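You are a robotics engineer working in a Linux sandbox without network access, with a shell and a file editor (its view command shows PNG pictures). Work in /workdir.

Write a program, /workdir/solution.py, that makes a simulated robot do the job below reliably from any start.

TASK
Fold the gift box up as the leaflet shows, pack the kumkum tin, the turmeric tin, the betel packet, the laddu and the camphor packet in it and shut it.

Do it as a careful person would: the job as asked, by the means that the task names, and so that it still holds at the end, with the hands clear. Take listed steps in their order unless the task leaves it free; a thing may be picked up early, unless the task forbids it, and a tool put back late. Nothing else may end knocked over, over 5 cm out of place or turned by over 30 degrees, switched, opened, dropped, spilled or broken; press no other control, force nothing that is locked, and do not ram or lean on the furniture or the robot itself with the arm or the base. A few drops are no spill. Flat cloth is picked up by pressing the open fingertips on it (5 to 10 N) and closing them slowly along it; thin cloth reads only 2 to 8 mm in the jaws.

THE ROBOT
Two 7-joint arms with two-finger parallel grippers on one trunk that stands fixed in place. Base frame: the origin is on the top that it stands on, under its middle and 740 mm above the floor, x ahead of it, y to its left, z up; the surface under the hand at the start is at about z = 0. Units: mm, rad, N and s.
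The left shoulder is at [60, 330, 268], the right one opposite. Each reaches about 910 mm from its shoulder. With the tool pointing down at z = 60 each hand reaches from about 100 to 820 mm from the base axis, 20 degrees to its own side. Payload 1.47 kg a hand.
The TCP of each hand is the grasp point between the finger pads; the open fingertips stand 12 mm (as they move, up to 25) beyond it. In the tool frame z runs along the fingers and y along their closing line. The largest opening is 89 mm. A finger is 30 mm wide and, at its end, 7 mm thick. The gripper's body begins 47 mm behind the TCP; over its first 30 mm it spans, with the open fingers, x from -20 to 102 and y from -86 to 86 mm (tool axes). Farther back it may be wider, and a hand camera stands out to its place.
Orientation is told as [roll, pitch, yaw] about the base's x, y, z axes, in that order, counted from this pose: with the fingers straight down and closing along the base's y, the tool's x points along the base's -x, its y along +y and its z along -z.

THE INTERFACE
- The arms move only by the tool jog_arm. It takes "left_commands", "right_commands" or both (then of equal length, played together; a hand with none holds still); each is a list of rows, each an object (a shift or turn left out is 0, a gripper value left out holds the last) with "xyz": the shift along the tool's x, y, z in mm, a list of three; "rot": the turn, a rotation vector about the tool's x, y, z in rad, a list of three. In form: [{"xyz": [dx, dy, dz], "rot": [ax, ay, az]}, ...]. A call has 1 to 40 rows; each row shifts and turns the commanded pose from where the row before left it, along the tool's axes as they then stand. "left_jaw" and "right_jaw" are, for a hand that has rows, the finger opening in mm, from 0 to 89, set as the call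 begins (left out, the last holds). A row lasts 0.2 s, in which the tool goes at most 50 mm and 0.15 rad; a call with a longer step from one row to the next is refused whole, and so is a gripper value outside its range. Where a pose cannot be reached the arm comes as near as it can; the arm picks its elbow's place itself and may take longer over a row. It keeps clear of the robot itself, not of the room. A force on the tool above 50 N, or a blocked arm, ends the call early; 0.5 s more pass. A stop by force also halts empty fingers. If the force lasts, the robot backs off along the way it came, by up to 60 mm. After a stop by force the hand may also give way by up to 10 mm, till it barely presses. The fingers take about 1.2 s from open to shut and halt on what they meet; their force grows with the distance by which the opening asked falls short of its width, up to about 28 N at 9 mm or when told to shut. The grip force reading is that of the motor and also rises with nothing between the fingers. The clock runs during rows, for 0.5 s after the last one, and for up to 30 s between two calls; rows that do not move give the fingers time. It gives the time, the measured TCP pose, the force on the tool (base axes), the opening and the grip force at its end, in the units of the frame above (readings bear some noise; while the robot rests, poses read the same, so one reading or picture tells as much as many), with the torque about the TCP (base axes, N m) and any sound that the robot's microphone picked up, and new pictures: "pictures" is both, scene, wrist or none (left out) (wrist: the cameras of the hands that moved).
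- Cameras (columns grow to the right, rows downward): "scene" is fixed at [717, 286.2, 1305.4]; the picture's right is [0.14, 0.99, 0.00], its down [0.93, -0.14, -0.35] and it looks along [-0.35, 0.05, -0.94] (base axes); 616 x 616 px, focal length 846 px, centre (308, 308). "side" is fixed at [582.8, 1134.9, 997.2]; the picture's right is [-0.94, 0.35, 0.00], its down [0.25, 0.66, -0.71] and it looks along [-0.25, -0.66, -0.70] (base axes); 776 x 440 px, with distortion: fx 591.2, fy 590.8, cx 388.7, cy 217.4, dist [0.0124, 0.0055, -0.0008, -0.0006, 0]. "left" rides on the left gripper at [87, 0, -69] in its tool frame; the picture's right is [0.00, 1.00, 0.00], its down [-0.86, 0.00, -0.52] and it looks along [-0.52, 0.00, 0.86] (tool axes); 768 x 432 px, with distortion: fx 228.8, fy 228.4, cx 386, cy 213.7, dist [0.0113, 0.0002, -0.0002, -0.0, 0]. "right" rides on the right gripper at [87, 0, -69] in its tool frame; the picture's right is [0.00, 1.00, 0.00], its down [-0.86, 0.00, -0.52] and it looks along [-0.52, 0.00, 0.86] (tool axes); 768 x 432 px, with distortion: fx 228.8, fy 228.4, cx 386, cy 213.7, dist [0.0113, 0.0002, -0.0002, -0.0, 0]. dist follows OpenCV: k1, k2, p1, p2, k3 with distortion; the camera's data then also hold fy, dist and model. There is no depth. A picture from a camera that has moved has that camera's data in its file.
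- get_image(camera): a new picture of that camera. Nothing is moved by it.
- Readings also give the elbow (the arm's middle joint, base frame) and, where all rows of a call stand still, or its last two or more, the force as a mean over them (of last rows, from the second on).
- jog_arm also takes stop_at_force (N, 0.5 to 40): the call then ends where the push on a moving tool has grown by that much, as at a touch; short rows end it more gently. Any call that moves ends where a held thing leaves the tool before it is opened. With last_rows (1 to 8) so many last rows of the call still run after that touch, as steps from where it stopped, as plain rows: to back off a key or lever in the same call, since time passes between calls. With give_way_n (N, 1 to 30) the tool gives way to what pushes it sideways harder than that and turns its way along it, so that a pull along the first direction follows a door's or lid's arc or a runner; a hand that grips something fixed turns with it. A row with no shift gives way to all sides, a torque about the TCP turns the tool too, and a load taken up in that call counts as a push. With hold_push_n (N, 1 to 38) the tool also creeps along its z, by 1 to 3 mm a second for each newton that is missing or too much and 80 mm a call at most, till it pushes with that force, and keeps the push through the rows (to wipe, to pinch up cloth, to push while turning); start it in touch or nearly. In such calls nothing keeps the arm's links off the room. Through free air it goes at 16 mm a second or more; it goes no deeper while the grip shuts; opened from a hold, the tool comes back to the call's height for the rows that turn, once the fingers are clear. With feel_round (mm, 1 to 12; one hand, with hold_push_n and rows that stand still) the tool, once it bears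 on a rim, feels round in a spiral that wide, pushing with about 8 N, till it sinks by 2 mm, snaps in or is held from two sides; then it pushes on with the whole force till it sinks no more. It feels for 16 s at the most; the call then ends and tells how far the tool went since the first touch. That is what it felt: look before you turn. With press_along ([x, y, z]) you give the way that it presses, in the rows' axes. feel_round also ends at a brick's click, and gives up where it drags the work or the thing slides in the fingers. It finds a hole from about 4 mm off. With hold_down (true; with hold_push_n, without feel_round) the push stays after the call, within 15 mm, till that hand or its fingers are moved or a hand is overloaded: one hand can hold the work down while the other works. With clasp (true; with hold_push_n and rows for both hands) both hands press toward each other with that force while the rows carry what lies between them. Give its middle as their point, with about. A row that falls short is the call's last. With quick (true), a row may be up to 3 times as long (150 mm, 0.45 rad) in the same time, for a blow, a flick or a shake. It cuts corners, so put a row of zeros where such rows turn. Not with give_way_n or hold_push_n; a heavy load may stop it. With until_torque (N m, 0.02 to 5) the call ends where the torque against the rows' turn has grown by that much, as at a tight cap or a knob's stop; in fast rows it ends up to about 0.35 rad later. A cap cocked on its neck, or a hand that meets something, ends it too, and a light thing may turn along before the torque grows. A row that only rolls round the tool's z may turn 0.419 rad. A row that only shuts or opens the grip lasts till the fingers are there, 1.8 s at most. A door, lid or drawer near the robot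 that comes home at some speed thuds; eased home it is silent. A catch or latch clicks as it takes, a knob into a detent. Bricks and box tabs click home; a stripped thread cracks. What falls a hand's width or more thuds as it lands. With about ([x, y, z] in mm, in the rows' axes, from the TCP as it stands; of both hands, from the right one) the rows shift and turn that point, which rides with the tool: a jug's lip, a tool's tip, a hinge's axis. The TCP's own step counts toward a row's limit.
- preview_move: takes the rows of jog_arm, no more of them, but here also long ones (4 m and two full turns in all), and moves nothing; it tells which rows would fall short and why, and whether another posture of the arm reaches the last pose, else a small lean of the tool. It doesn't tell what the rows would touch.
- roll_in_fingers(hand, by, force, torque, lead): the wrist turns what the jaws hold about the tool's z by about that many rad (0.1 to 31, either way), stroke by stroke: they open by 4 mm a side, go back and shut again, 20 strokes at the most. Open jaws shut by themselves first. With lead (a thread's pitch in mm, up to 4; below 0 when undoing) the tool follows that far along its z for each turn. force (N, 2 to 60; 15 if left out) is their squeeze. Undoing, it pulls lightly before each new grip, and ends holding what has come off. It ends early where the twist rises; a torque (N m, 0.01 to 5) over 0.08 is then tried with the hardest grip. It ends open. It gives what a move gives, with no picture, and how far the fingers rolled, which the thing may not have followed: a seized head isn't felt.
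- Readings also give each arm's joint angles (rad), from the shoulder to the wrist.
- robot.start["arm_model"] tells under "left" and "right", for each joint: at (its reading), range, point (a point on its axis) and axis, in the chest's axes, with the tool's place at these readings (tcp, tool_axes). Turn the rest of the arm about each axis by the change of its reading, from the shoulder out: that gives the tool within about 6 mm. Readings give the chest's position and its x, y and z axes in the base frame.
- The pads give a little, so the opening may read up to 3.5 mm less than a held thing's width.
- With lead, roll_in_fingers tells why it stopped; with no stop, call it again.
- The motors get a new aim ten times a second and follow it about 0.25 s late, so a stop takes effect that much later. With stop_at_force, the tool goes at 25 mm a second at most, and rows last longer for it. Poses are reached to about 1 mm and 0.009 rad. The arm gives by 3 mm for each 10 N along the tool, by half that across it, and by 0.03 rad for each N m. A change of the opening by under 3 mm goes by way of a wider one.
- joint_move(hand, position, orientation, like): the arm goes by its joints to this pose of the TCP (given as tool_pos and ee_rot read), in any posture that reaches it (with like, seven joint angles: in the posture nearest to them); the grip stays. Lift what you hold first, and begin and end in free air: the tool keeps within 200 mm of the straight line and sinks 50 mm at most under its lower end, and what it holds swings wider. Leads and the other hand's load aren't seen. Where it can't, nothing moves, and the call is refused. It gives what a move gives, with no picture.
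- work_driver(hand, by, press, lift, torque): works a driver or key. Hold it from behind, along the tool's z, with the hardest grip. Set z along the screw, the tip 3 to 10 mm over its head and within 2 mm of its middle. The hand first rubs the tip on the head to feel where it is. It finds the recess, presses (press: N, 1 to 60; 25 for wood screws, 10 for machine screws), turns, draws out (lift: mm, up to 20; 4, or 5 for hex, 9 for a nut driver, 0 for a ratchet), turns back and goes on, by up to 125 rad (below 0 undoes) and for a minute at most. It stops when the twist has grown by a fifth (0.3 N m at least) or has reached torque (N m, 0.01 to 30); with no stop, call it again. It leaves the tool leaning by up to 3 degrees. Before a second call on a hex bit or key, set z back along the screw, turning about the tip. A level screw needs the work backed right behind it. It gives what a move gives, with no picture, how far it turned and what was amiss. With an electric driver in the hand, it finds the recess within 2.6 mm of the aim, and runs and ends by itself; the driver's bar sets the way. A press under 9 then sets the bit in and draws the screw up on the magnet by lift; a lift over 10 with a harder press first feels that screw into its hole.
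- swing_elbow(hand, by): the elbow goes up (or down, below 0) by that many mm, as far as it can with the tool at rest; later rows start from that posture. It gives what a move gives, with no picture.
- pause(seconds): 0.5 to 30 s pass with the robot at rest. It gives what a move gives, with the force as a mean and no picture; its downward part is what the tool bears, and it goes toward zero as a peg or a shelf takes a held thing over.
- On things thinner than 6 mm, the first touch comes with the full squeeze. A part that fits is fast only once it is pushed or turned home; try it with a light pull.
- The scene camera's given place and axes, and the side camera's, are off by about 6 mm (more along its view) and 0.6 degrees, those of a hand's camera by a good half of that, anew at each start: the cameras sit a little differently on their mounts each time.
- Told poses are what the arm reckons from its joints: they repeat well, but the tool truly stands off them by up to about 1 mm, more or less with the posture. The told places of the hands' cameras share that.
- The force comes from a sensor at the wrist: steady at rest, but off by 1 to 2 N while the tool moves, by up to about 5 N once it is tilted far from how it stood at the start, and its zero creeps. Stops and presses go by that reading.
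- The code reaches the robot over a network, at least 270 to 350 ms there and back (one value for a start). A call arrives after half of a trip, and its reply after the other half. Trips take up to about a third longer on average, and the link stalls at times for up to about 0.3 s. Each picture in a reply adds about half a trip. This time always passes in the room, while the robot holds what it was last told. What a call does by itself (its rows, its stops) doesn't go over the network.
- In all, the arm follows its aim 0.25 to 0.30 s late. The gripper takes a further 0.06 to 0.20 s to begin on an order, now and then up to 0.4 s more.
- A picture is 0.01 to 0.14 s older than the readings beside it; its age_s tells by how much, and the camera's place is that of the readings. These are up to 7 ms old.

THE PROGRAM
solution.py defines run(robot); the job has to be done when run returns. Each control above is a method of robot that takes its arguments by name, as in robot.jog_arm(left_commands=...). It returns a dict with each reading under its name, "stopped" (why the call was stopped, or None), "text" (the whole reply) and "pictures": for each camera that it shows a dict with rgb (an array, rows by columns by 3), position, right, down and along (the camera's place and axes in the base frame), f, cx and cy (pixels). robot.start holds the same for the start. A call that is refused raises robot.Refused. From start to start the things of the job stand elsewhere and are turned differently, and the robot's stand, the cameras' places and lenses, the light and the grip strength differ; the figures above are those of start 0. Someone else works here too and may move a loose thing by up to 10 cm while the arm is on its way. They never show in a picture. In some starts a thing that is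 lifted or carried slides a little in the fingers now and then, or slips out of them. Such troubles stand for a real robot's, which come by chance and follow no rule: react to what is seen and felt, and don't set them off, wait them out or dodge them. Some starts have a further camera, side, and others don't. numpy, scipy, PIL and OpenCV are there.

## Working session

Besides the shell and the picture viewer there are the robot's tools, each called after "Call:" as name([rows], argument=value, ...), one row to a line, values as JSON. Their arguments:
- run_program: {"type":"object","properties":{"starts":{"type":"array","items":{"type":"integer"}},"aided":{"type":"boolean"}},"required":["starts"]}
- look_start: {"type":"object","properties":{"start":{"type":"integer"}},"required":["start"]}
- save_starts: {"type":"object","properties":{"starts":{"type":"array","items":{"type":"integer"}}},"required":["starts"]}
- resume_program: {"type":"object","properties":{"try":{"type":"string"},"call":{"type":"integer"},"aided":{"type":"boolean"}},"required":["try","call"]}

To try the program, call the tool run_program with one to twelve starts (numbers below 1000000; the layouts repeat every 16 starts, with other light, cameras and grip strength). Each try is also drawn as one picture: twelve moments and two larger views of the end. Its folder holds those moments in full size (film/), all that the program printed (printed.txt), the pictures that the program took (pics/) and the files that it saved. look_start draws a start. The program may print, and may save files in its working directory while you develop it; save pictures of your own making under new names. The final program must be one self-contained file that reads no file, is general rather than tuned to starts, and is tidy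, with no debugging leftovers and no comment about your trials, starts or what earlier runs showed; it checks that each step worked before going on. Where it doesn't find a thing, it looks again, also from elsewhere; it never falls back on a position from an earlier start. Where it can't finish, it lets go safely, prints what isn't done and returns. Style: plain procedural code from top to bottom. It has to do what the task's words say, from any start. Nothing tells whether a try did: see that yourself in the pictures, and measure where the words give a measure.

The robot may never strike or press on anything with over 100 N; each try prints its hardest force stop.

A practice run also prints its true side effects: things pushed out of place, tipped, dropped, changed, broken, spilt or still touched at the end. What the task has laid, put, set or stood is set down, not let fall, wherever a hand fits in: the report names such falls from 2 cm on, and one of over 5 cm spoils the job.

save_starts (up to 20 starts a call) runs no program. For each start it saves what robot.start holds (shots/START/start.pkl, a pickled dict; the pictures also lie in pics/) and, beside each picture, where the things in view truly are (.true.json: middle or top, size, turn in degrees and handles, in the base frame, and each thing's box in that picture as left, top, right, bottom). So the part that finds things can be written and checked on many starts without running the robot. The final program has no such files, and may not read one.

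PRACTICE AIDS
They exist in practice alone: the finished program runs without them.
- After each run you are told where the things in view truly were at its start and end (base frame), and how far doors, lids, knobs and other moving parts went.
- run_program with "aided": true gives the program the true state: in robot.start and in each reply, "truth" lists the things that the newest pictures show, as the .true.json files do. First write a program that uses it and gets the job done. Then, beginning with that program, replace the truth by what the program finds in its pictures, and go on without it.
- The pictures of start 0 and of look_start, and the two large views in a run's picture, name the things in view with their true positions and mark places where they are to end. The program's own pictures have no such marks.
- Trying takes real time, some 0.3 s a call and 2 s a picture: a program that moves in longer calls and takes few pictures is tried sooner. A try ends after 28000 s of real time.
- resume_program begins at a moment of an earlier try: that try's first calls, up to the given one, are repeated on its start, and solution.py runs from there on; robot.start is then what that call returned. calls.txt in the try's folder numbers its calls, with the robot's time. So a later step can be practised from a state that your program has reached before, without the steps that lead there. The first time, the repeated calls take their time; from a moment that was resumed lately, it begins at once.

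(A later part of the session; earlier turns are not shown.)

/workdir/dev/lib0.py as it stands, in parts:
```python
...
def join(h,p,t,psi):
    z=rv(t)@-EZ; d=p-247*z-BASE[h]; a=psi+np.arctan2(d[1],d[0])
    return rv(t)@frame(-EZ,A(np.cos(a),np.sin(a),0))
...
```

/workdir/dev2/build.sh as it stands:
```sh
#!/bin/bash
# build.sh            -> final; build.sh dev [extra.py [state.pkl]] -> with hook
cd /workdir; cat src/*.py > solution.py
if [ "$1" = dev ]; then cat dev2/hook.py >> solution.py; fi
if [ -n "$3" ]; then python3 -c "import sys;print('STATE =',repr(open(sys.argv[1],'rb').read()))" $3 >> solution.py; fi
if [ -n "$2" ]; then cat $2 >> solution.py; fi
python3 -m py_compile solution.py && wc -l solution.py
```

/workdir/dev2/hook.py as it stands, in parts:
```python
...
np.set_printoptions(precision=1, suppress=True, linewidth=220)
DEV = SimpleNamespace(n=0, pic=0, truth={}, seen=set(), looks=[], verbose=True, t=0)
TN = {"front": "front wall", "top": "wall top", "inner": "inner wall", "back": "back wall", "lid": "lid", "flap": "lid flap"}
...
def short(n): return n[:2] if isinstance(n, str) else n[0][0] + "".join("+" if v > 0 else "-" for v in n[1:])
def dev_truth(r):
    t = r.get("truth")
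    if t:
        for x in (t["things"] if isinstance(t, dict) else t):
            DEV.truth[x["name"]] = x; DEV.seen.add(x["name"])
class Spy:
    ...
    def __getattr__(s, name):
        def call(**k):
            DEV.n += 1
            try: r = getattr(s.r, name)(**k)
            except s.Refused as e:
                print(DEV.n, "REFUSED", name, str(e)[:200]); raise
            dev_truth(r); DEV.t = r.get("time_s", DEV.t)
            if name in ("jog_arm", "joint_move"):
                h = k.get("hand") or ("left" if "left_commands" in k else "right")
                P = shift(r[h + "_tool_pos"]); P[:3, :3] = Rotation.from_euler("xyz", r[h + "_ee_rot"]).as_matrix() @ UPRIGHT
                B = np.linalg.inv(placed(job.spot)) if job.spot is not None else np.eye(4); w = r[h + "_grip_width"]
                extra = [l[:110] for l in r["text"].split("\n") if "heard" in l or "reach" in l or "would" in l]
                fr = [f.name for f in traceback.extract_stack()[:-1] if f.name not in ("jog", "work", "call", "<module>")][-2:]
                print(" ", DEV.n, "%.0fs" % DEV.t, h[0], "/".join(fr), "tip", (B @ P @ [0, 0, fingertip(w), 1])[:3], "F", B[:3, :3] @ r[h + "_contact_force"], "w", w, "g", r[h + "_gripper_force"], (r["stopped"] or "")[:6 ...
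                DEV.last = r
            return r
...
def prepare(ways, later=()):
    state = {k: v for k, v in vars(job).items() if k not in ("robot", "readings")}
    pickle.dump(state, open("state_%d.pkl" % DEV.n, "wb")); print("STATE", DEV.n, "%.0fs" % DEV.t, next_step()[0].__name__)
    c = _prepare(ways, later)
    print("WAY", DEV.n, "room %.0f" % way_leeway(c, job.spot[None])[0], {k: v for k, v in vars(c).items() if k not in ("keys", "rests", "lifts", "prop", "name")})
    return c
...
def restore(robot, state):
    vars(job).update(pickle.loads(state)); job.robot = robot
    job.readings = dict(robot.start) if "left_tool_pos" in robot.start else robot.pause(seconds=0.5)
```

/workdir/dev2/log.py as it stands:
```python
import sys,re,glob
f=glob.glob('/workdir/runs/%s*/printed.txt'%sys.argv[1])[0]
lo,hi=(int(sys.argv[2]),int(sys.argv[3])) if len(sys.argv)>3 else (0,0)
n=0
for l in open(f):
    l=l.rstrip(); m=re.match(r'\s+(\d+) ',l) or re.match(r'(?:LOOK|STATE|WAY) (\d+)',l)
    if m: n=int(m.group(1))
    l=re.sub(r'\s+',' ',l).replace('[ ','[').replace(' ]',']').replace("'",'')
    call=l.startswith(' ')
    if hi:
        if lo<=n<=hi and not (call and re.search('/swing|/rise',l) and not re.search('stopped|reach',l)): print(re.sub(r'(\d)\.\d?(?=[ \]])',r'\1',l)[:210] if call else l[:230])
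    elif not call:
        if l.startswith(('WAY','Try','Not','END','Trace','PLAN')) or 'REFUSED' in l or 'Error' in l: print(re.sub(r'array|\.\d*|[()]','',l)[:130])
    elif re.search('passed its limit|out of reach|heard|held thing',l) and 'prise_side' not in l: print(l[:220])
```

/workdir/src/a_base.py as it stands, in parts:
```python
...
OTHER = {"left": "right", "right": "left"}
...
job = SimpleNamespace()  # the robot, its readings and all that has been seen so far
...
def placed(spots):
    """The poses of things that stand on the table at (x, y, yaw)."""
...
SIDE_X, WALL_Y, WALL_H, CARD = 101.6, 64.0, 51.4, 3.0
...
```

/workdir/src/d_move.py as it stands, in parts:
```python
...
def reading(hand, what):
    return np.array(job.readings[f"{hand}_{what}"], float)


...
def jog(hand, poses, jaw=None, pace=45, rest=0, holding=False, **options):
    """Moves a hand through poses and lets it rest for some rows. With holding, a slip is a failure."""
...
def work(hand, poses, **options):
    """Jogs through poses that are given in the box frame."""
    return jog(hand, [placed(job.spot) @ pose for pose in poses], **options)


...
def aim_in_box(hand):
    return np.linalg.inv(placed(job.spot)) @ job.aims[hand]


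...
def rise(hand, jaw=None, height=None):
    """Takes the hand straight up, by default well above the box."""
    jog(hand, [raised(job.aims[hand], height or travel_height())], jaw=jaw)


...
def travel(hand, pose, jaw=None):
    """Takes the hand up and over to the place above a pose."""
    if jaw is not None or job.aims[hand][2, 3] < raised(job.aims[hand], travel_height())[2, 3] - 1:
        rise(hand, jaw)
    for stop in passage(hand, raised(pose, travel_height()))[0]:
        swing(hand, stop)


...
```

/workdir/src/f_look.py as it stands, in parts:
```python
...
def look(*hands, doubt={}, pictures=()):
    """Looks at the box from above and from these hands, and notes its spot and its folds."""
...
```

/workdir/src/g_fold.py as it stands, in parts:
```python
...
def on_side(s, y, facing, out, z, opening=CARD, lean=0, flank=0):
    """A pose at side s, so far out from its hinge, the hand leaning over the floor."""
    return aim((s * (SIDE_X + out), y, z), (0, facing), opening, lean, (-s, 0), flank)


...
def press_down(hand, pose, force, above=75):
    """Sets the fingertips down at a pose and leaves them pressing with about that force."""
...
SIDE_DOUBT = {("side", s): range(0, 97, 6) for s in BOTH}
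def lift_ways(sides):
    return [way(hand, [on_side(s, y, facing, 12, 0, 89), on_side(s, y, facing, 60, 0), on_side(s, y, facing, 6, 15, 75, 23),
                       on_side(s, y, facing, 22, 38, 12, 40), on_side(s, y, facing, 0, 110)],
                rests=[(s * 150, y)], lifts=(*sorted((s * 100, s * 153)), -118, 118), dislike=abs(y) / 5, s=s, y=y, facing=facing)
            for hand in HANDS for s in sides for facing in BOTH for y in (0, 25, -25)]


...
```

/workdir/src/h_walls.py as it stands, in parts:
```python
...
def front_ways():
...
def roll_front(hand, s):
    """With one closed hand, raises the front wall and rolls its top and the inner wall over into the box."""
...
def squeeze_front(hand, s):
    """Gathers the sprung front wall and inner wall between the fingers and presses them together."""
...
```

```bash
cd /workdir; grep -l "a55" runs/*/printed.txt; for f in $(grep -l "a55" runs/*/printed.txt | tail -3); do echo == $f; grep -E "^[0-9]+ (at|th90|top170|in|off|raise|lean|w44|a0|a20|a40|a55|w26|low|shut|open)" $f | cut -c1-230 | tail -18; done; grep -n "class Hinge" -A25 dev/*.py | head -50
```

```text
runs/048_start6/printed.txt
runs/050_start6/printed.txt
== runs/048_start6/printed.txt
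3 at tip 114.4 22.2 err [0. 0. 0.] F 0.6 0.1  9 (left hand): the force on the tool changed  [303.0, -88.0, 1.0] 165.0 [23.9, 1.3, 0.8, 85.6, 83.6, 84.8, 84.4] []
4 th90 tip 8.4 98.3 err [ 0.4 -0.3 -0.3] F 1.5 -0.7  [303.0, -88.0, 1.0] 165.0 [88.8, 5.7, 5.0, 89.4, 89.4, 84.3, 84.4] []
5 top170 tip -36.1 63.5 err [1.  0.9 2.1] F 5.6 5.8  [303.0, -88.0, 1.0] 165.0 [91.9, 60.6, 16.6, 107.2, 103.6, 83.8, 83.0] []
7 in tip -20.9 27.2 err [-0.3 -9.9  3.7] F -11.9 1.4  [305.0, -84.0, 1.0] 164.0 [88.3, 56.4, 95.4, 105.2, 89.3, 86.3, 86.3] []
8 off tip -33.4 124.7 err [-0.6 -0.3 -0.4] F -0.1 0.1  [305.0, -83.0, 1.0] 164.0 [50.4, 56.4, 48.5, 86.2, 85.3, 84.9, 84.7] []
10 raise tipmid -37.9 39.6 lean 0.2 w 80.0 gf 1.2 F 2.6 0.4 M -0.05  [305.0, -84.0, 1.0] 0 [88.4, 29.5, 48.5, 86.2, 89.4, 84.5, 84.1] []
11 lean tipmid -31.1 63.8 lean -34.9 w 80.0 gf 1.2 F 2.3 1.0 M 0.14  [305.0, -84.0, 1.0] 0 [86.7, 29.5, 48.4, 89.1, 89.1, 84.5, 84.1] []
12 w44 tipmid -16.9 53.1 lean -34.9 w 44.5 gf 0.0 F 1.4 0.7 M 0.03  [305.0, -84.0, 1.0] 0 [87.0, 31.3, 50.5, 89.2, 89.1, 84.5, 84.0] []
13 a0 tipmid -18.8 48.8 lean -20.1 w 44.5 gf 1.3 F 1.6 1.6 M 0.05  [305.0, -84.0, 1.0] 0 [86.9, 36.8, 59.9, 89.1, 89.1, 84.5, 84.0] []
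14 a20 tipmid -17.8 39.3 lean -14.2 w 44.5 gf 0.1 F 0.7 1.6 M -0.12  [305.0, -84.0, 1.0] 0 [85.4, 43.4, 71.2, 88.9, 88.9, 84.5, 84.0] []
15 a40 tipmid -12.4 30.1 lean -4.0 w 44.9 gf 2.4 F -3.2 1.4 M -0.14  [305.0, -84.0, 1.0] 0 [87.0, 45.2, 88.0, 89.2, 89.2, 85.4, 85.4] []
16 a55 tipmid -6.5 24.7 lean 0.0 w 44.5 gf 1.0 F -1.7 1.8 M -0.16  [305.0, -84.0, 1.0] 0 [88.3, 48.6, 97.4, 89.4, 89.4, 86.1, 86.0] []
17 w26 tipmid -10.3 21.7 lean -0.3 w 26.9 gf 3.1 F -5.8 -0.4 M -0.21  [305.0, -84.0, 1.0] 0 [88.8, 49.8, 104.7, 89.4, 89.4, 86.3, 86.3] []
18 low tipmid -10.2 9.9 lean 0.0 w 26.1 gf 0.5 F 0.0 5.0 M -0.17  [305.0, -84.0, 1.0] 0 [89.2, 53.6, 108.1, 89.5, 89.5, 87.1, 87.1] []
19 shut tipmid -4.6 6.7 lean 0.2 w 9.4 gf 28.0 F -0.2 -0.2 M 0.06  [305.0, -84.0, 2.0] 0 [90.5, 58.6, 120.8, 90.0, 90.0, 87.7, 87.7] []
== runs/050_start6/printed.txt
3 at tip 114.4 22.2 err [0. 0. 0.] F 0.6 0.1  9 (left hand): the force on the tool changed  [303.0, -88.0, 1.0] 165.0 [23.9, 1.3, 0.8, 85.6, 83.6, 84.8, 84.4] []
4 th90 tip 8.3 97.9 err [ 0.2 -0.4 -0.7] F 1.5 -0.4  [303.0, -88.0, 1.0] 165.0 [88.8, 5.8, 5.1, 89.4, 89.4, 84.3, 84.4] []
5 top170 tip -36.1 63.4 err [0.9 0.9 2. ] F 5.6 5.9  [303.0, -88.0, 1.0] 165.0 [91.9, 60.8, 16.3, 107.2, 103.7, 83.8, 83.0] []
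6 in tip -25.6 24.3 err [-0.3 -6.7  3.7] F -7.6 3.5  [303.0, -86.0, 1.0] 165.0 [88.6, 97.4, 53.2, 107.2, 89.5, 90.1, 90.1] []
7 off tip -33.4 124.2 err [-0.4 -0.3 -0.9] F 0.1 -0.2  [303.0, -86.0, 1.0] 165.0 [49.5, 97.4, 24.8, 86.2, 85.3, 84.9, 84.7] []
9 raise tipmid -37.6 39.8 lean 0.3 w 80.0 gf 1.8 F 3.1 0.7 M -0.02  [304.0, -86.0, 1.0] 0 [88.6, 51.0, 24.8, 86.2, 91.9, 84.5, 84.1] []
10 lean tipmid -30.6 63.1 lean -34.9 w 80.3 gf 1.4 F 2.9 0.5 M 0.07  [304.0, -86.0, 1.0] 0 [87.7, 50.3, 24.8, 90.1, 90.5, 84.6, 84.1] []
11 w44 tipmid -16.4 53.7 lean -34.9 w 44.5 gf 0.6 F 1.6 0.8 M 0.04  [304.0, -86.0, 1.0] 0 [88.3, 51.4, 24.8, 90.9, 91.3, 84.7, 84.3] []
12 a0 tipmid -18.8 48.7 lean -19.6 w 44.5 gf 0.7 F 2.5 0.7 M -0.01  [304.0, -86.0, 1.0] 0 [88.0, 63.8, 29.1, 92.5, 93.0, 85.1, 84.8] []
13 a20 tipmid -16.9 39.2 lean -14.2 w 44.5 gf 0.6 F 0.4 1.9 M -0.09  [304.0, -86.0, 1.0] 0 [87.0, 73.3, 36.7, 90.7, 90.7, 86.8, 86.7] []
14 a40 tipmid -12.6 31.1 lean -4.2 w 44.9 gf 1.6 F -2.8 2.1 M -0.15  [304.0, -86.0, 1.0] 0 [87.0, 79.3, 49.0, 89.3, 89.3, 87.9, 87.9] []
15 a55 tipmid -6.6 25.3 lean -0.1 w 44.9 gf 2.5 F -3.5 1.2 M -0.15  [304.0, -86.0, 1.0] 0 [87.6, 87.4, 54.1, 89.4, 89.4, 89.3, 89.3] []
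16 w26 tipmid -9.3 22.1 lean 0.2 w 26.9 gf 1.1 F -3.6 0.8 M -0.17  [304.0, -86.0, 1.0] 0 [88.3, 88.8, 63.6, 89.5, 89.5, 89.4, 89.4] []
17 low tipmid -10.6 9.9 lean 0.3 w 26.9 gf 2.0 F -0.6 3.4 M -0.12  [304.0, -86.0, 1.0] 0 [88.8, 96.8, 61.3, 89.5, 89.5, 90.0, 90.0] []
18 shut tipmid -6.5 9.4 lean -0.7 w 19.5 gf 21.3 F -1.2 6.9 M -0.42  [305.0, -85.0, 1.0] 0 [88.8, 80.9, 86.0, 89.5, 89.5, 89.8, 89.8] []
19 open tipmid -4.6 7.0 lean 0.1 w 26.5 gf 0.1 F -0.2 -0.3 M 0.01  [305.0, -85.0, 1.0] 0 [89.5, 70.1, 105.1, 89.6, 89.6, 88.9, 88.9] []
dev/lib0.py:94:class Hinge:
dev/lib0.py-95-    def __init__(s,h,o,u,v,name): s.h,s.o,s.u,s.v,s.name=h,o,u,v,name
dev/lib0.py-96-    def M(s,x,z,l,w):
dev/lib0.py-97-        R=lean(s.u,s.v,np.radians(l)); return s.o+s.u*x+EZ*z-tip(w)*R[:,2],R
dev/lib0.py-98-    def P(s,x,z,l,w,k=7):
dev/lib0.py-99-        p,R=s.M(x,z,l,w); l=np.radians(l)
dev/lib0.py-100-        return p+(w/2+k)*(np.cos(l)*s.u+np.sin(l)*EZ),R
dev/lib0.py-101-    def rep(s,t):
dev/lib0.py-102-        h,u,o=s.h,s.u,s.o
dev/lib0.py-103-        r=S['r']; m,M=meas(h); w=r[h+'_grip_width']; n=M[:,1]*np.sign(M[:,1]@u)
dev/lib0.py-104-        k=m+tip(w)*M[:,2]-o; F=A(*r[h+'_contact_force']); g=S['T'].get('gift box',{})
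dev/lib0.py-105-        print(S['n'],t,'tipmid %.1f %.1f'%(k@u,k[2]),'lean %.1f'%np.degrees(np.arcsin(n[2])),'w',w,'gf',r[h+'_gripper_force'],'F %.1f %.1f'%(F@u,F[2]),'M %.2f'%(A(*r[h+'_moment'])@np.cross(u,EZ)),(r['stopped'] or '')[14:60],g.get('centre'),g.get('tilt'),[S['T'].get('gift box '+q,{}).get('now') for q in s.name.split(',')],[l for l in r['text'].split('\n') if 'sound' in l or 'heard' in l])
dev/lib0.py-106-    def do(s,t,poses,**kw):
dev/lib0.py-107-        kw.setdefault('pics','wrist'); r=go(s.h,poses,quiet=True,**kw); s.rep(t); return r
dev/lib0.py-108-    def w(s): return S['r'][s.h+'_grip_width']
dev/lib0.py-109-def about(pose,o,axis,a):
dev/lib0.py-110-    Q=rv(axis*np.radians(a)); return o+Q@(pose[0]-o),Q@pose[1]
```

```bash
cd /workdir; cat dev2/x2.py; cat dev2/sub.py; cat dev/mont.py; sed -n 1,12p runs/087_start9/calls.txt; tail -3 runs/087_start9/calls.txt
```

```text
def tell(*names, cam="scene"):
    r = job.robot.get_image(camera=cam)
    print("   TRUE", {short(n): DEV.truth["gift box " + TN[n]]["now"] for n in names}, DEV.truth["gift box"]["centre"], "M", DEV.last["right_moment"])
def main(robot):
    restore(robot, STATE)
    choice = c = prepare(lift_ways([-1])); hand = c.hand
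    def heel(out, z, opening, lean):
        return on_side(choice.s, choice.y, choice.facing, WALL_H + 4 - 96 + out, z, opening, lean, opening / 2 + 7)
    jog(hand, [], jaw=89, rest=1)
    press_down(hand, heel(0, CARD, 89, -2.2), 15, above=25)
    level = aim_in_box(hand)[2, 3] - heel(0, 0, 89, -2.2)[2, 3]
    work(hand, [heel(0, level, 84, -2.2)], jaw=73, rest=2); tell(("side", -1), cam=hand)
    for k in (0, .5, 1, 1.5, 2, 2.5, 3, 4):
        work(hand, [heel(k / 2, level - 1 - k/2, 81 - k, 4 * k)]); tell(("side", -1), cam=hand)
def sub(f,a,b):
    s=open('/workdir/src/'+f).read(); assert s.count(a)==1,(f,a,s.count(a)); open('/workdir/src/'+f,'w').write(s.replace(a,b))
import sys,cv2,numpy as np
# usage: mont.py out cols height files...
out,cols,H=sys.argv[1],int(sys.argv[2]),int(sys.argv[3])
ims=[]
for f in sys.argv[4:]:
    im=cv2.imread(f); im=cv2.resize(im,(int(im.shape[1]*H/im.shape[0]),H),interpolation=cv2.INTER_CUBIC if H>im.shape[0] else cv2.INTER_AREA)
    cv2.putText(im,f.split('/')[-1][:-4],(4,18),0,0.6,(0,0,255),2); ims.append(im)
rows=[np.hstack(ims[i:i+cols]) for i in range(0,len(ims),cols)]
W=max(r.shape[1] for r in rows)
cv2.imwrite(out,np.vstack([np.pad(r,((0,0),(0,W-r.shape[1]),(0,0))) for r in rows]))
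1 4.5 s jog_arm
2 8.3 s joint_move
3 8.8 s get_image
4 10.3 s jog_arm
5 14.2 s joint_move
6 14.6 s get_image
7 15.1 s get_image
8 26.3 s joint_move
9 26.7 s get_image
10 29.8 s joint_move
11 30.2 s get_image
12 35.1 s joint_move
359 745.2 s jog_arm
360 746.5 s jog_arm
361 747.9 s jog_arm
```

```bash
cd /workdir; python3 - <<'E'
s=open('dev2/hook.py').read()
s=s.replace("verbose=True, t=0)","verbose=True, t=0, watch=None)")
s=s.replace("""                print(" ", DEV.n, "%.0fs" % DEV.t, h[0],""","""                if DEV.watch and name == "jog_arm":
                    for cam in DEV.watch[0]:
                        DEV.n += 1; dev_truth(s.r.get_image(camera=OTHER[h] if cam == "other" else h if cam == "own" else cam))
                    extra.append(" ".join("%s=%.0f" % (short(n), DEV.truth["gift box " + TN[n]]["now"]) for n in DEV.watch[1] if "gift box " + TN[n] in DEV.seen))
                    extra.append(str((B @ [*DEV.truth["gift box"]["centre"], 1])[:3])); DEV.seen = set()
                print(" ", DEV.n, "%.0fs" % DEV.t, h[0],""")
open('dev2/hook.py','w').write(s)
E
cat > dev2/x3.py <<'E'
def main(robot):
    restore(robot, STATE)
    choice = prepare(front_ways())
    hand, prop, s = choice.hand, OTHER[choice.hand], choice.s
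    travel(hand, placed(job.spot) @ choice.keys[hand][0])
    travel(prop, placed(job.spot) @ choice.prop, jaw=44)
    press_down(prop, choice.prop, 28)
    look(hand)
    state = {k: v for k, v in vars(job).items() if k not in ("robot", "readings")}
    pickle.dump(state, open("state_%d.pkl" % DEV.n, "wb"))
    DEV.watch = (["other"], ["front", "top", "inner"])
    roll_front(hand, s)
    squeeze_front(hand, s)
E
dev2/build.sh dev dev2/x3.py runs/087_start9/state_281.pkl
```

```text
1581 solution.py
```

Call:
resume_program(try="087_start9", call=281, aided=true)

```text
start 9: the program ran to its end; ended at 652 s after 44 calls; force stops 0; side effects: gift box is still touched; picture: runs/088_start9/film.png
truly, at the start (base frame, mm): gift box middle [259.0, -12.0, 2.0], turned 70.0 degrees; kumkum tin middle [186.0, -224.0, 19.0], turned -106.0 degrees; gift box inside top [257.0, -11.0, 3.0], turned 70.0 degrees; turmeric tin middle [186.0, -307.0, 19.0], turned -102.0 degrees; betel packet middle [342.0, -236.0, 19.0], turned -94.0 degrees; laddu middle [262.0, -272.0, 24.0], turned -98.0 degrees; camphor packet middle [337.0, -323.0, 19.0], turned -90.0 degrees; gift box inner wall middle [397.0, -62.0, 2.0], turned to -0.0 degrees (shut 90.0, open 0.0); gift box wall top middle [370.0, -52.0, 2.0], turned to -0.0 degrees (shut 90.0, open 0.0); gift box front wall middle [343.0, -43.0, 2.0], turned to -0.0 degrees (shut 90.0, open 0.0); gift box right front ear middle [387.0, 77.0, 2.0], turned to -0.0 degrees (shut 90.0, open 0.0); gift box left front ear middle [300.0, -162.0, 2.0], turned to -0.0 degrees (shut 90.0, open 0.0); gift box right side middle [302.0, 108.0, 2.0], turned to 0.0 degrees (shut 90.0, open 0.0); gift box left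 side middle [215.0, -131.0, 2.0], turned to 0.0 degrees (shut 90.0, open 0.0); purple felt board middle [262.0, -272.0, 5.0], turned -96.0 degrees; gift box back wall middle [174.0, 19.0, 2.0], turned to -0.0 degrees (shut 90.0, open 0.0)
truly, at the end (base frame, mm): gift box middle [300.0, 55.0, 2.0], turned -23.0 degrees; kumkum tin middle [186.0, -225.0, 19.0], turned -106.0 degrees; gift box inside top [301.0, 56.0, 3.0], turned -23.0 degrees; turmeric tin middle [186.0, -307.0, 19.0], turned -102.0 degrees; betel packet middle [342.0, -237.0, 19.0], turned -94.0 degrees; laddu middle [262.0, -273.0, 24.0], turned -98.0 degrees; camphor packet middle [337.0, -324.0, 19.0], turned -90.0 degrees; gift box right front ear middle [343.0, -30.0, 28.0], turned to 89.6 degrees (shut 90.0, open 0.0); gift box left back ear middle [257.0, 142.0, 28.0], turned to 85.2 degrees (shut 90.0, open 0.0); gift box inner wall middle [278.0, 2.0, 29.0], turned to 102.2 degrees (shut 90.0, open 0.0); gift box front wall middle [275.0, -4.0, 27.0], turned to 89.6 degrees (shut 90.0, open 0.0); gift box wall top middle [276.0, -1.0, 53.0], turned to 76.8 degrees (shut 90.0, open 0.0); gift box back wall middle [336.0, 137.0, 2.0], turned to 0.0 degrees (shut 90.0, open 0.0); gift box right side middle [394.0, 15.0, 27.0], turned to 88.6 degrees (shut 90.0, open 0.0); gift box left side middle [206.0, 95.0, 27.0], turned to 88.6 degrees (shut 90.0, open 0.0); gift box left front ear middle [209.0, 27.0, 28.0], turned to 89.6 degrees (shut 90.0, open 0.0)
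truly, parts that move: gift box inner wall turns from 90 (shut) to 0 (open) degrees: -0 at the start, -0 to 109.4 on the way, 102.2 at the end; gift box wall top turns from 90 (shut) to 0 (open) degrees: -0 at the start, -0 to 97.3 on the way, 76.8 at the end; gift box front wall turns from 90 (shut) to 0 (open) degrees: -0 at the start, -0 to 91.8 on the way, 89.6 at the end; gift box right front ear turns from 90 (shut) to 0 (open) degrees: -0 at the start, -22.9 to 148 on the way, 89.6 at the end; gift box left front ear turns from 90 (shut) to 0 (open) degrees: -0 at the start, -11.2 to 148.4 on the way, 89.6 at the end; gift box right side turns from 90 (shut) to 0 (open) degrees: 0 at the start, 0 to 144.5 on the way, 88.6 at the end; gift box left side turns from 90 (shut) to 0 (open) degrees: 0 at the start, 0 to 140 on the way, 88.6 at the end; gift box back wall turns from 90 (shut) to 0 (open) degrees: -0 at the start, -1.8 to 1 on the way, 0 at the end
.3 -0.1] w 44.1 g 0.0 
  8 592s l press_down/touch_down tip [-34.6  34.7   2.8] F [-0.3  0.2  0.2] w 44.1 g 0.1 stopped in row 7 (left hand): the force on the tool changed 
  9 593s l main/press_down tip [-34.3  34.8   2.6] F [-4.1  2.  13.1] w 45.2 g 3.2 
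  10 596s l main/press_down tip [-33.8  34.7   2.1] F [-7.1  3.7 29.3] w 46.7 g 9.1 
LOOK 12 ['s', 'r'] [298.1  58.1 -23.3] err [-1.3  0.7 -0.3] share 0.95 hits 189 cpu 0.3 fr=25/24 s+=89/85 e++=89/85 e+-=83/84 s-=85/82 e-+=89/85 e--=87/83
  14 599s r main/roll_front tip [  59.4 -192.3   75.2] F [ 0.2 -0.1 -0.3] w 0.0 g 23.0  fr=24 to=1 in=0 [ 1.3 -0.6  2. ]
  16 601s r main/roll_front tip [  59.5 -191.8   24.2] F [ 0.  -0.1 -0.3] w 0.0 g 22.9  fr=24 to=1 in=0 [ 1.3 -0.6  2. ]
  18 604s r main/roll_front tip [  60.2 -177.7   24.7] F [ 0.4 -0.  -0.6] w 0.0 g 22.8 stopped in row 9 (right hand): the force on the tool changed fr=24 to=1 in=0 [ 1.3 -0.6  2. ]
  20 610s r main/roll_front tip [ 59.2 -25.3  64.7] F [ 0.2 -2.7  5.6] w 0.0 g 22.5  fr=92 to=52 in=22 [1.1 4.7 2. ]
  22 614s r main/roll_front tip [ 59.7 -39.4  25. ] F [0.2 4.2 5.5] w 0.0 g 22.9  fr=89 to=97 in=54 [ 2.1 -2.5  2. ]
  24 616s r main/roll_front tip [ 59.1 -31.5 124.2] F [ 0.7  0.3 -0.6] w 0.0 g 23.0  fr=49 in=26 [ 2.5 -3.4  2. ]
  26 619s r main/squeeze_front tip [ 59.4 -68.1 132.2] F [0.4 0.4 0. ] w 76.8 g 0.0  fr=49 to=52 in=26 [ 2.5 -3.4  2. ]
  28 621s r main/squeeze_front tip [ 59.  -68.   28.8] F [ 0.1  0.2 -0.3] w 80.0 g 0.0  fr=49 to=52 in=26 [ 2.5 -3.4  2. ]
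  30 624s r main/squeeze_front tip [ 59.4 -26.6  39.2] F [ 1.8 -3.2 -1. ] w 80.4 g 1.4  fr=90 to=51 in=26 [ 1.3 -0.6  2. ]
  32 627s r main/squeeze_front tip [ 59.5 -35.8  61.7] F [ 1.3 -2.6  0.3] w 80.4 g 1.4  fr=80 to=50 in=26 [2.3 2.  2. ]
  34 630s r main/squeeze_front tip [ 59.2 -47.8  53.3] F [-0.3  0.2  0.3] w 43.5 g 0.0  fr=83 to=56 in=26 [3.2 2.4 2. ]
  36 634s r main/squeeze_front tip [ 60.  -58.6  25.8] F [-0.6  1.6  2.4] w 44.1 g 1.1  fr=88 to=93 in=50 [ 3.5 -0.8  2. ]
  38 636s r main/squeeze_front tip [ 60.1 -55.6  23.6] F [0.  0.2 4.7] w 26.8 g 1.6  fr=88 to=97 in=52 [ 3.4 -3.   2. ]
  40 639s r main/squeeze_front tip [ 60.4 -54.7  10.4] F [ 0.7 -1.9  5.4] w 27.2 g 3.0  fr=89 to=97 in=59 [ 3.4 -3.   2. ]
  42 647s r main/squeeze_front tip [ 60.3 -62.3   9.1] F [ 0.7 -6.1  8.2] w 9.1 g 25.9  fr=90 to=71 in=109 [ 3.  -2.1  2. ]
  44 651s r main/squeeze_front tip [ 59.3 -59.7   7.3] F [ 0.7 -0.2 -0.2] w 26.4 g 0.0  fr=90 to=77 in=102 [ 3.  -2.1  2. ]
END 44 651s
```

```bash
cd /workdir; python3 dev2/log.py 087_start9 17 86 | grep -v press_down | cut -c1-170; echo; python3 dev2/log.py 087_start9 160 183 | grep -v press_down | cut -c1-170
```

```text
LOOK 17 [s, l] [256.4 -11.4 69.8] err [-0.3 2.6 -0.2] share 0.88 hits 182 cpu 0.3
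WAY 17 room 88 {hand: left, dislike: 0.0, s: 1, y: 0, facing: -1}
 18 43s l lift_side/prise_side tip [116 -1 121] F [0 0 0] w 88 g 0.1
 22 50s l lift_side/prise_side tip [115 -1 1] F [9 4 21] w 76 g 17.1
 23 56s l lift_side/prise_side tip [106 -1 12] F [-0 0 2] w 86 g 0 stopped in row 26 (left hand): the held thing left the tool;
 24 60s l lift_side/prise_side tip [108 -0 9] F [0 -0 2] w 73 g 0.0
 25 62s l lift_side/prise_side tip [113 0 35] F [0 0 -0] w 88 g 0.0
LOOK 27 [s, l] [258.5 -5.6 70.5] err [0.8 1.8 -0.5] share 0.83 hits 129 cpu 0.4 s+=0/4
 28 65s l lift_side/prise_side tip [107 -1 35] F [0 0 -0] w 88 g 0.0
 32 72s l lift_side/prise_side tip [113 -1 1] F [5 3 20] w 77 g 16.3
 33 79s l lift_side/prise_side tip [107 -0 10] F [-2 1 7] w 81 g 2 stopped in row 29 (left hand): the held thing left the tool;
 34 82s l lift_side/prise_side tip [108 0 8] F [-0 0 2] w 73 g 0.6
 35 83s l lift_side/prise_side tip [113 0 33] F [-0 0 0] w 88 g 0.0
LOOK 37 [s, l] [257.5 -8.2 70.8] err [0.3 1.6 -0.2] share 0.78 hits 121 cpu 0.3 s+=0/8
 38 86s l lift_side/prise_side tip [116 -0 33] F [-0 0 0] w 88 g 0.1
 42 94s l lift_side/prise_side tip [114 -1 1] F [7 5 24] w 76 g 13.6
 43 100s l lift_side/prise_side tip [107 -0 12] F [-1 1 4] w 85 g 3 stopped in row 29 (left hand): the held thing left the tool;
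 44 103s l lift_side/prise_side tip [107 0 8] F [-0 0 3] w 74 g 0.4
 45 105s l lift_side/prise_side tip [114 0 33] F [-0 -0 -0] w 88 g 0.1
LOOK 47 [s, l] [257.6 -7.9 71.2] err [1.5 2. 0.2] share 0.76 hits 119 cpu 0.2 s+=0/11
 48 108s l lift_side/prise_side tip [113 -0 33] F [-0 -0 0] w 88 g 0.1
 52 115s l lift_side/prise_side tip [112 -1 1] F [6 4 23] w 76 g 13.8
 53 122s l lift_side/prise_side tip [108 0 8] F [-0 -0 2] w 71 g 0 stopped in row 30 (left hand): the held thing left the tool;
 54 124s l lift_side/prise_side tip [107 -0 8] F [-0 0 2] w 74 g 0.6
 55 126s l lift_side/prise_side tip [112 0 34] F [0 0 0] w 88 g 0.0
LOOK 57 [s, l] [255.1 -15.6 71.] err [0.7 2.3 -0.] share 0.77 hits 125 cpu 0.4 s+=1/14
 58 129s l lift_side/prise_side tip [120 1 34] F [-0 -0 0] w 88 g 0.1
 62 136s l lift_side/prise_side tip [114 -1 1] F [8 5 22] w 78 g 17.0
 63 144s l lift_side/prise_side tip [109 0 9] F [2 1 3] w 73 g 3.0
 64 146s l lift_side/prise_side tip [113 -0 35] F [0 0 0] w 88 g 0.0
LOOK 66 [s, l] [252.3 -19.4 71.5] err [1. 2.1 -0.5] share 0.77 hits 119 cpu 0.4 s+=1/16
Trying again, as a side would not come off the table.
 67 149s l free_hands/let_go tip [118 -2 35] F [-0 0 0] w 88 g 0.1
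LOOK 71 [s, l, r] [251.7 -20. 71.4] err [0.2 2.5 -0.6] share 0.88 hits 241 cpu 0.8 s+=21/16
STATE 71 150s lift_side
LOOK 74 [s, l] [251.8 -19.9 71.4] err [0.4 2.4 -0.6] share 0.89 hits 158 cpu 0.3 s+=20/16
WAY 74 room 37 {hand: left, dislike: 0.0, s: 1, y: 0, facing: 1}
 75 161s l lift_side/gather_side tip [113 0 113] F [0 0 0] w 62 g 0.0
 80 170s l lift_side/gather_side tip [129 -2 3] F [6 2 18] w 40 g 24.7
 81 172s l lift_side/gather_side tip [137 -1 18] F [-1 -0 6] w 18 g 24.7
 82 175s l do_steps/lift_side tip [122 0 35] F [-0 0 0] w 3 g 8.0
 83 178s l do_steps/lift_side tip [118 0 39] F [0 0 0] w 69 g 0.0
 84 180s l do_steps/lift_side tip [126 0 115] F [0 0 0] w 69 g 0.0
LOOK 86 [s, l] [254.1 0.5 69.8] err [0.7 2.3 -0.2] share 0.93 hits 157 cpu 1.2 s+=69/65
STATE 86 180s crease_side

LOOK 160 [s, l, r] [259.5 19.7 68.7] err [1. 2. -0.3] share 0.88 hits 200 cpu 0.7 s+=85 s-=21/18
STATE 160 338s lift_side
LOOK 169 [r, r, r, s] [259.5 19.1 68.9] err [0.5 1.8 -0.1] share 0.87 hits 278 cpu 0.5 s+=84/83 e++=0/-9 e+-=-0/-9 s-=20/18
LOOK 171 [s, r] [259.3 19. 68.9] err [0.4 2. -0.1] share 0.89 hits 144 cpu 0.3 s+=84 s-=20/18
WAY 171 room 22 {hand: right, dislike: 0.0, s: -1, y: 0, facing: -1}
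 172 361s r lift_side/gather_side tip [-113 0 116] F [0 -0 -0] w 62 g 0.0
 177 370s r lift_side/gather_side tip [-128 -0 3] F [-7 0 19] w 41 g 23.9
 178 372s r lift_side/gather_side tip [-136 -1 19] F [0 -0 8] w 18 g 22.4
 179 375s r do_steps/lift_side tip [-122 -0 35] F [0 -0 0] w 3 g 24.9
 180 378s r do_steps/lift_side tip [-119 -0 39] F [0 -0 0] w 69 g 0.0
 181 380s r do_steps/lift_side tip [-127 -0 117] F [0 -0 -0] w 69 g 0.1
LOOK 183 [s, r] [256.4 13.6 69.7] err [14. 1.4 -0.3] share 0.72 hits 130 cpu 0.6 s+=99/83 s-=49/66
STATE 183 380s crease_side
```

```bash
cd /workdir; cat > dev2/x4.py <<'E'
def main(robot):
    restore(robot, STATE)
    for s, push, chunks in ((1, 15, 6), (-1, 22, 6)):
        DEV.watch = None
        choice = prepare(lift_ways([s])); hand = choice.hand
        def heel(out, z, opening, lean):
            return on_side(choice.s, choice.y, choice.facing, out - 33.5, z, opening, lean, opening / 2)
        jog(hand, [], jaw=89, rest=1)
        press_down(hand, heel(0, CARD, 89, -2.2), 15, above=25)
        level = aim_in_box(hand)[2, 3] - heel(0, 0, 89, -2.2)[2, 3]
        DEV.watch = (["own"], [("side", s)])
        work(hand, [heel(2, level, 84, -2.2)], jaw=73, rest=2)
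        for leans in np.array_split(np.linspace(-1, 29, 36), chunks):
            work(hand, [heel(5, level - 1, 79 - lean / 5, lean) for lean in leans], hold_push_n=push)
            if reading(hand, "gripper_force") < 2: break
        work(hand, [heel(2, 10, 89, 16), heel(0, 35, 89, 0)], jaw=89, rest=1)
        DEV.watch = None
        rise(hand); look(hand, doubt=SIDE_DOUBT)
E
dev2/build.sh dev dev2/x4.py runs/087_start9/state_7.pkl
```

```text
1586 solution.py
```

Call:
resume_program(try="087_start9", call=7, aided=true)

```text
start 9: the program ran to its end; ended at 94 s after 55 calls; force stops 0; side effects: none; picture: runs/089_start9/film.png
truly, at the start (base frame, mm): gift box middle [259.0, -12.0, 2.0], turned 70.0 degrees; kumkum tin middle [186.0, -224.0, 19.0], turned -106.0 degrees; gift box inside top [257.0, -11.0, 3.0], turned 70.0 degrees; turmeric tin middle [186.0, -307.0, 19.0], turned -102.0 degrees; betel packet middle [342.0, -236.0, 19.0], turned -94.0 degrees; laddu middle [262.0, -272.0, 24.0], turned -98.0 degrees; camphor packet middle [337.0, -323.0, 19.0], turned -90.0 degrees; gift box inner wall middle [397.0, -62.0, 2.0], turned to -0.0 degrees (shut 90.0, open 0.0); gift box wall top middle [370.0, -52.0, 2.0], turned to -0.0 degrees (shut 90.0, open 0.0); gift box front wall middle [343.0, -43.0, 2.0], turned to -0.0 degrees (shut 90.0, open 0.0); gift box right front ear middle [387.0, 77.0, 2.0], turned to -0.0 degrees (shut 90.0, open 0.0); gift box left front ear middle [300.0, -162.0, 2.0], turned to -0.0 degrees (shut 90.0, open 0.0); gift box right side middle [302.0, 108.0, 2.0], turned to 0.0 degrees (shut 90.0, open 0.0); gift box left side middle [215.0, -131.0, 2.0], turned to 0.0 degrees (shut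 90.0, open 0.0); purple felt board middle [262.0, -272.0, 5.0], turned -96.0 degrees; gift box back wall middle [174.0, 19.0, 2.0], turned to -0.0 degrees (shut 90.0, open 0.0)
truly, at the end (base frame, mm): gift box middle [260.0, -6.0, 2.0], turned 71.0 degrees; kumkum tin middle [186.0, -224.0, 19.0], turned -106.0 degrees; gift box inside top [259.0, -6.0, 3.0], turned 71.0 degrees; turmeric tin middle [186.0, -307.0, 19.0], turned -102.0 degrees; betel packet middle [342.0, -236.0, 19.0], turned -94.0 degrees; laddu middle [262.0, -272.0, 24.0], turned -98.0 degrees; camphor packet middle [337.0, -323.0, 19.0], turned -90.0 degrees; gift box left side middle [218.0, -126.0, 2.0], turned to 0.2 degrees (shut 90.0, open 0.0); gift box left back ear middle [134.0, -96.0, 2.0], turned to 0.1 degrees (shut 90.0, open 0.0); gift box left front ear middle [303.0, -156.0, 2.0], turned to 0.3 degrees (shut 90.0, open 0.0); gift box back wall middle [176.0, 23.0, 2.0], turned to -0.0 degrees (shut 90.0, open 0.0); purple felt board middle [262.0, -272.0, 5.0], turned -96.0 degrees; gift box front wall middle [345.0, -36.0, 2.0], turned to 0.0 degrees (shut 90.0, open 0.0); gift box wall top middle [372.0, -46.0, 2.0], turned to -0.0 degrees (shut 90.0, open 0.0); gift box left lid wing middle [55.0, -57.0, 2.0], turned to 0.0 degrees (shut 90.0, open 0.0); gift box inner wall middle [399.0, -55.0, 2.0], turned to -0.0 degrees (shut 90.0, open 0.0)
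truly, parts that move: gift box inner wall turns from 90 (shut) to 0 (open) degrees: -0 at the start, -0 to -0 on the way, -0 at the end; gift box wall top turns from 90 (shut) to 0 (open) degrees: -0 at the start, -0 to -0 on the way, -0 at the end; gift box front wall turns from 90 (shut) to 0 (open) degrees: -0 at the start, -0 to 0.2 on the way, 0 at the end; gift box right front ear turns from 90 (shut) to 0 (open) degrees: -0 at the start, -0 to -0 on the way, 0 at the end; gift box left front ear turns from 90 (shut) to 0 (open) degrees: -0 at the start, -0 to 0.3 on the way, 0.3 at the end; gift box right side turns from 90 (shut) to 0 (open) degrees: 0 at the start, 0 to 11.8 on the way, 0.2 at the end; gift box left side turns from 90 (shut) to 0 (open) degrees: 0 at the start, 0 to 12.3 on the way, 0.2 at the end; gift box back wall turns from 90 (shut) to 0 (open) degrees: -0 at the start, -0 to 0.1 on the way, -0 at the end
   2.9] F [ 4.3  2.6 15.9] w 76.8 g 14.0  s+=5 [-3.3 -1.9  2. ]
  20 47s l run/main tip [110.5  -1.8   5.5] F [ 2.8  2.9 15.7] w 77.1 g 15.9  s+=12 [-3.3 -1.9  2. ]
  22 50s l run/main tip [111.5  -0.    0.4] F [ 0.9 -0.   1.7] w 73.2 g 0.1 stopped in row 6 (left hand): the held thing left the tool;  s+=0 [-7.4 -2.3  2. ]
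  24 53s l run/main tip [112.2  -0.5  34.7] F [ 0.5 -0.   0.3] w 88.7 g 0.1  s+=0 [ 0.2 -2.7  2. ]
  25 54s l main/rise tip [113.2   0.9 120.7] F [-0.   0.3 -0.3] w 88.7 g 0.0 
LOOK 27 ['s', 'l'] [256.6 -11.9  70.2] err [-0.8  2.3  0.2] share 0.87 hits 180 cpu 0.5 
STATE 27 54s lift_side
  28 58s r travel/swing tip [-282.  -158.5  317.3] F [ 0.4  0.  -0.5] w 88.7 g 0.1 
  29 60s l travel/swing tip [-113.8    0.1  121.9] F [ 0.3 -0.1 -0.2] w 88.7 g 0.0 
LOOK 31 ['s', 'l'] [257.3 -10.8  70.1] err [0.5 2.  0.1] share 0.85 hits 153 cpu 0.2 
WAY 31 room 17 {'hand': 'left', 'dislike': 0.0, 's': -1, 'y': 0, 'facing': -1}
  32 63s l run/main tip [-115.     0.1  121.8] F [ 0.1  0.  -0.3] w 88.7 g 0.1 
  33 64s l main/press_down tip [-112.7    0.3    6.4] F [0.  0.5 0.1] w 88.7 g 0.0 
  34 66s l press_down/touch_down tip [-113.2   -0.1    1.7] F [0.7 0.7 1.7] w 88.7 g 0.7 stopped in row 7 (left hand): the force on the tool changed 
  35 68s l main/press_down tip [-114.1   -0.1    1.2] F [ 1.8  3.  11.7] w 89.1 g 1.8 
  36 69s l main/press_down tip [-114.3   -0.2    1.4] F [ 2.4  3.3 13.9] w 89.7 g 2.1 
  38 71s l run/main tip [-118.3   -0.5    1.5] F [-4.2  2.6 15.5] w 76.4 g 14.2  s-=0 [-4.6 -2.4  2. ]
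  40 74s l run/main tip [-117.6   -0.8    3.2] F [-2.1  4.8 22.4] w 77.5 g 17.4  s-=6 [-4.3 -3.4  2. ]
  42 77s l run/main tip [-116.7   -1.     6. ] F [-2.8  3.8 22.2] w 78.8 g 20.7  s-=12 [-4.3 -3.4  2. ]
  44 80s l run/main tip [-116.8   -1.8   -7.6] F [ 0.4  2.5 18.8] w 76.8 g 8.3  s-=-0 [ 3.  -2.9  2. ]
  46 83s l run/main tip [-117.9   -2.1   -9.9] F [ 0.6  3.  20.8] w 76.8 g 7.4  s-=0 [ 4.3 -3.5  2. ]
  48 86s l run/main tip [-117.2   -2.3   -7.4] F [1.3 0.6 3.9] w 74.5 g 1.3 stopped in row 6 (left hand): the held thing left the tool;  s-=0 [ 5.2 -3.1  2. ]
  50 88s l run/main tip [-113.4   -0.8   -5.3] F [ 2.  -0.   4.2] w 76.0 g 1.3  s-=0 [ 3.  -2.9  2. ]
  52 91s l run/main tip [-119.9   -0.2   18. ] F [-0.2  1.1  0.4] w 88.7 g 0.0  s-=0 [ 5.5 -0.9  2. ]
  53 93s l main/rise tip [-119.2   -0.   121.9] F [ 0.1  0.1 -0.3] w 88.7 g 0.1 
LOOK 55 ['s', 'l'] [258.9  -8.5  70.1] err [-2.7  0.2 -0.9] share 0.88 hits 133 cpu 0.7 s-=33/0
END 55 93s
```

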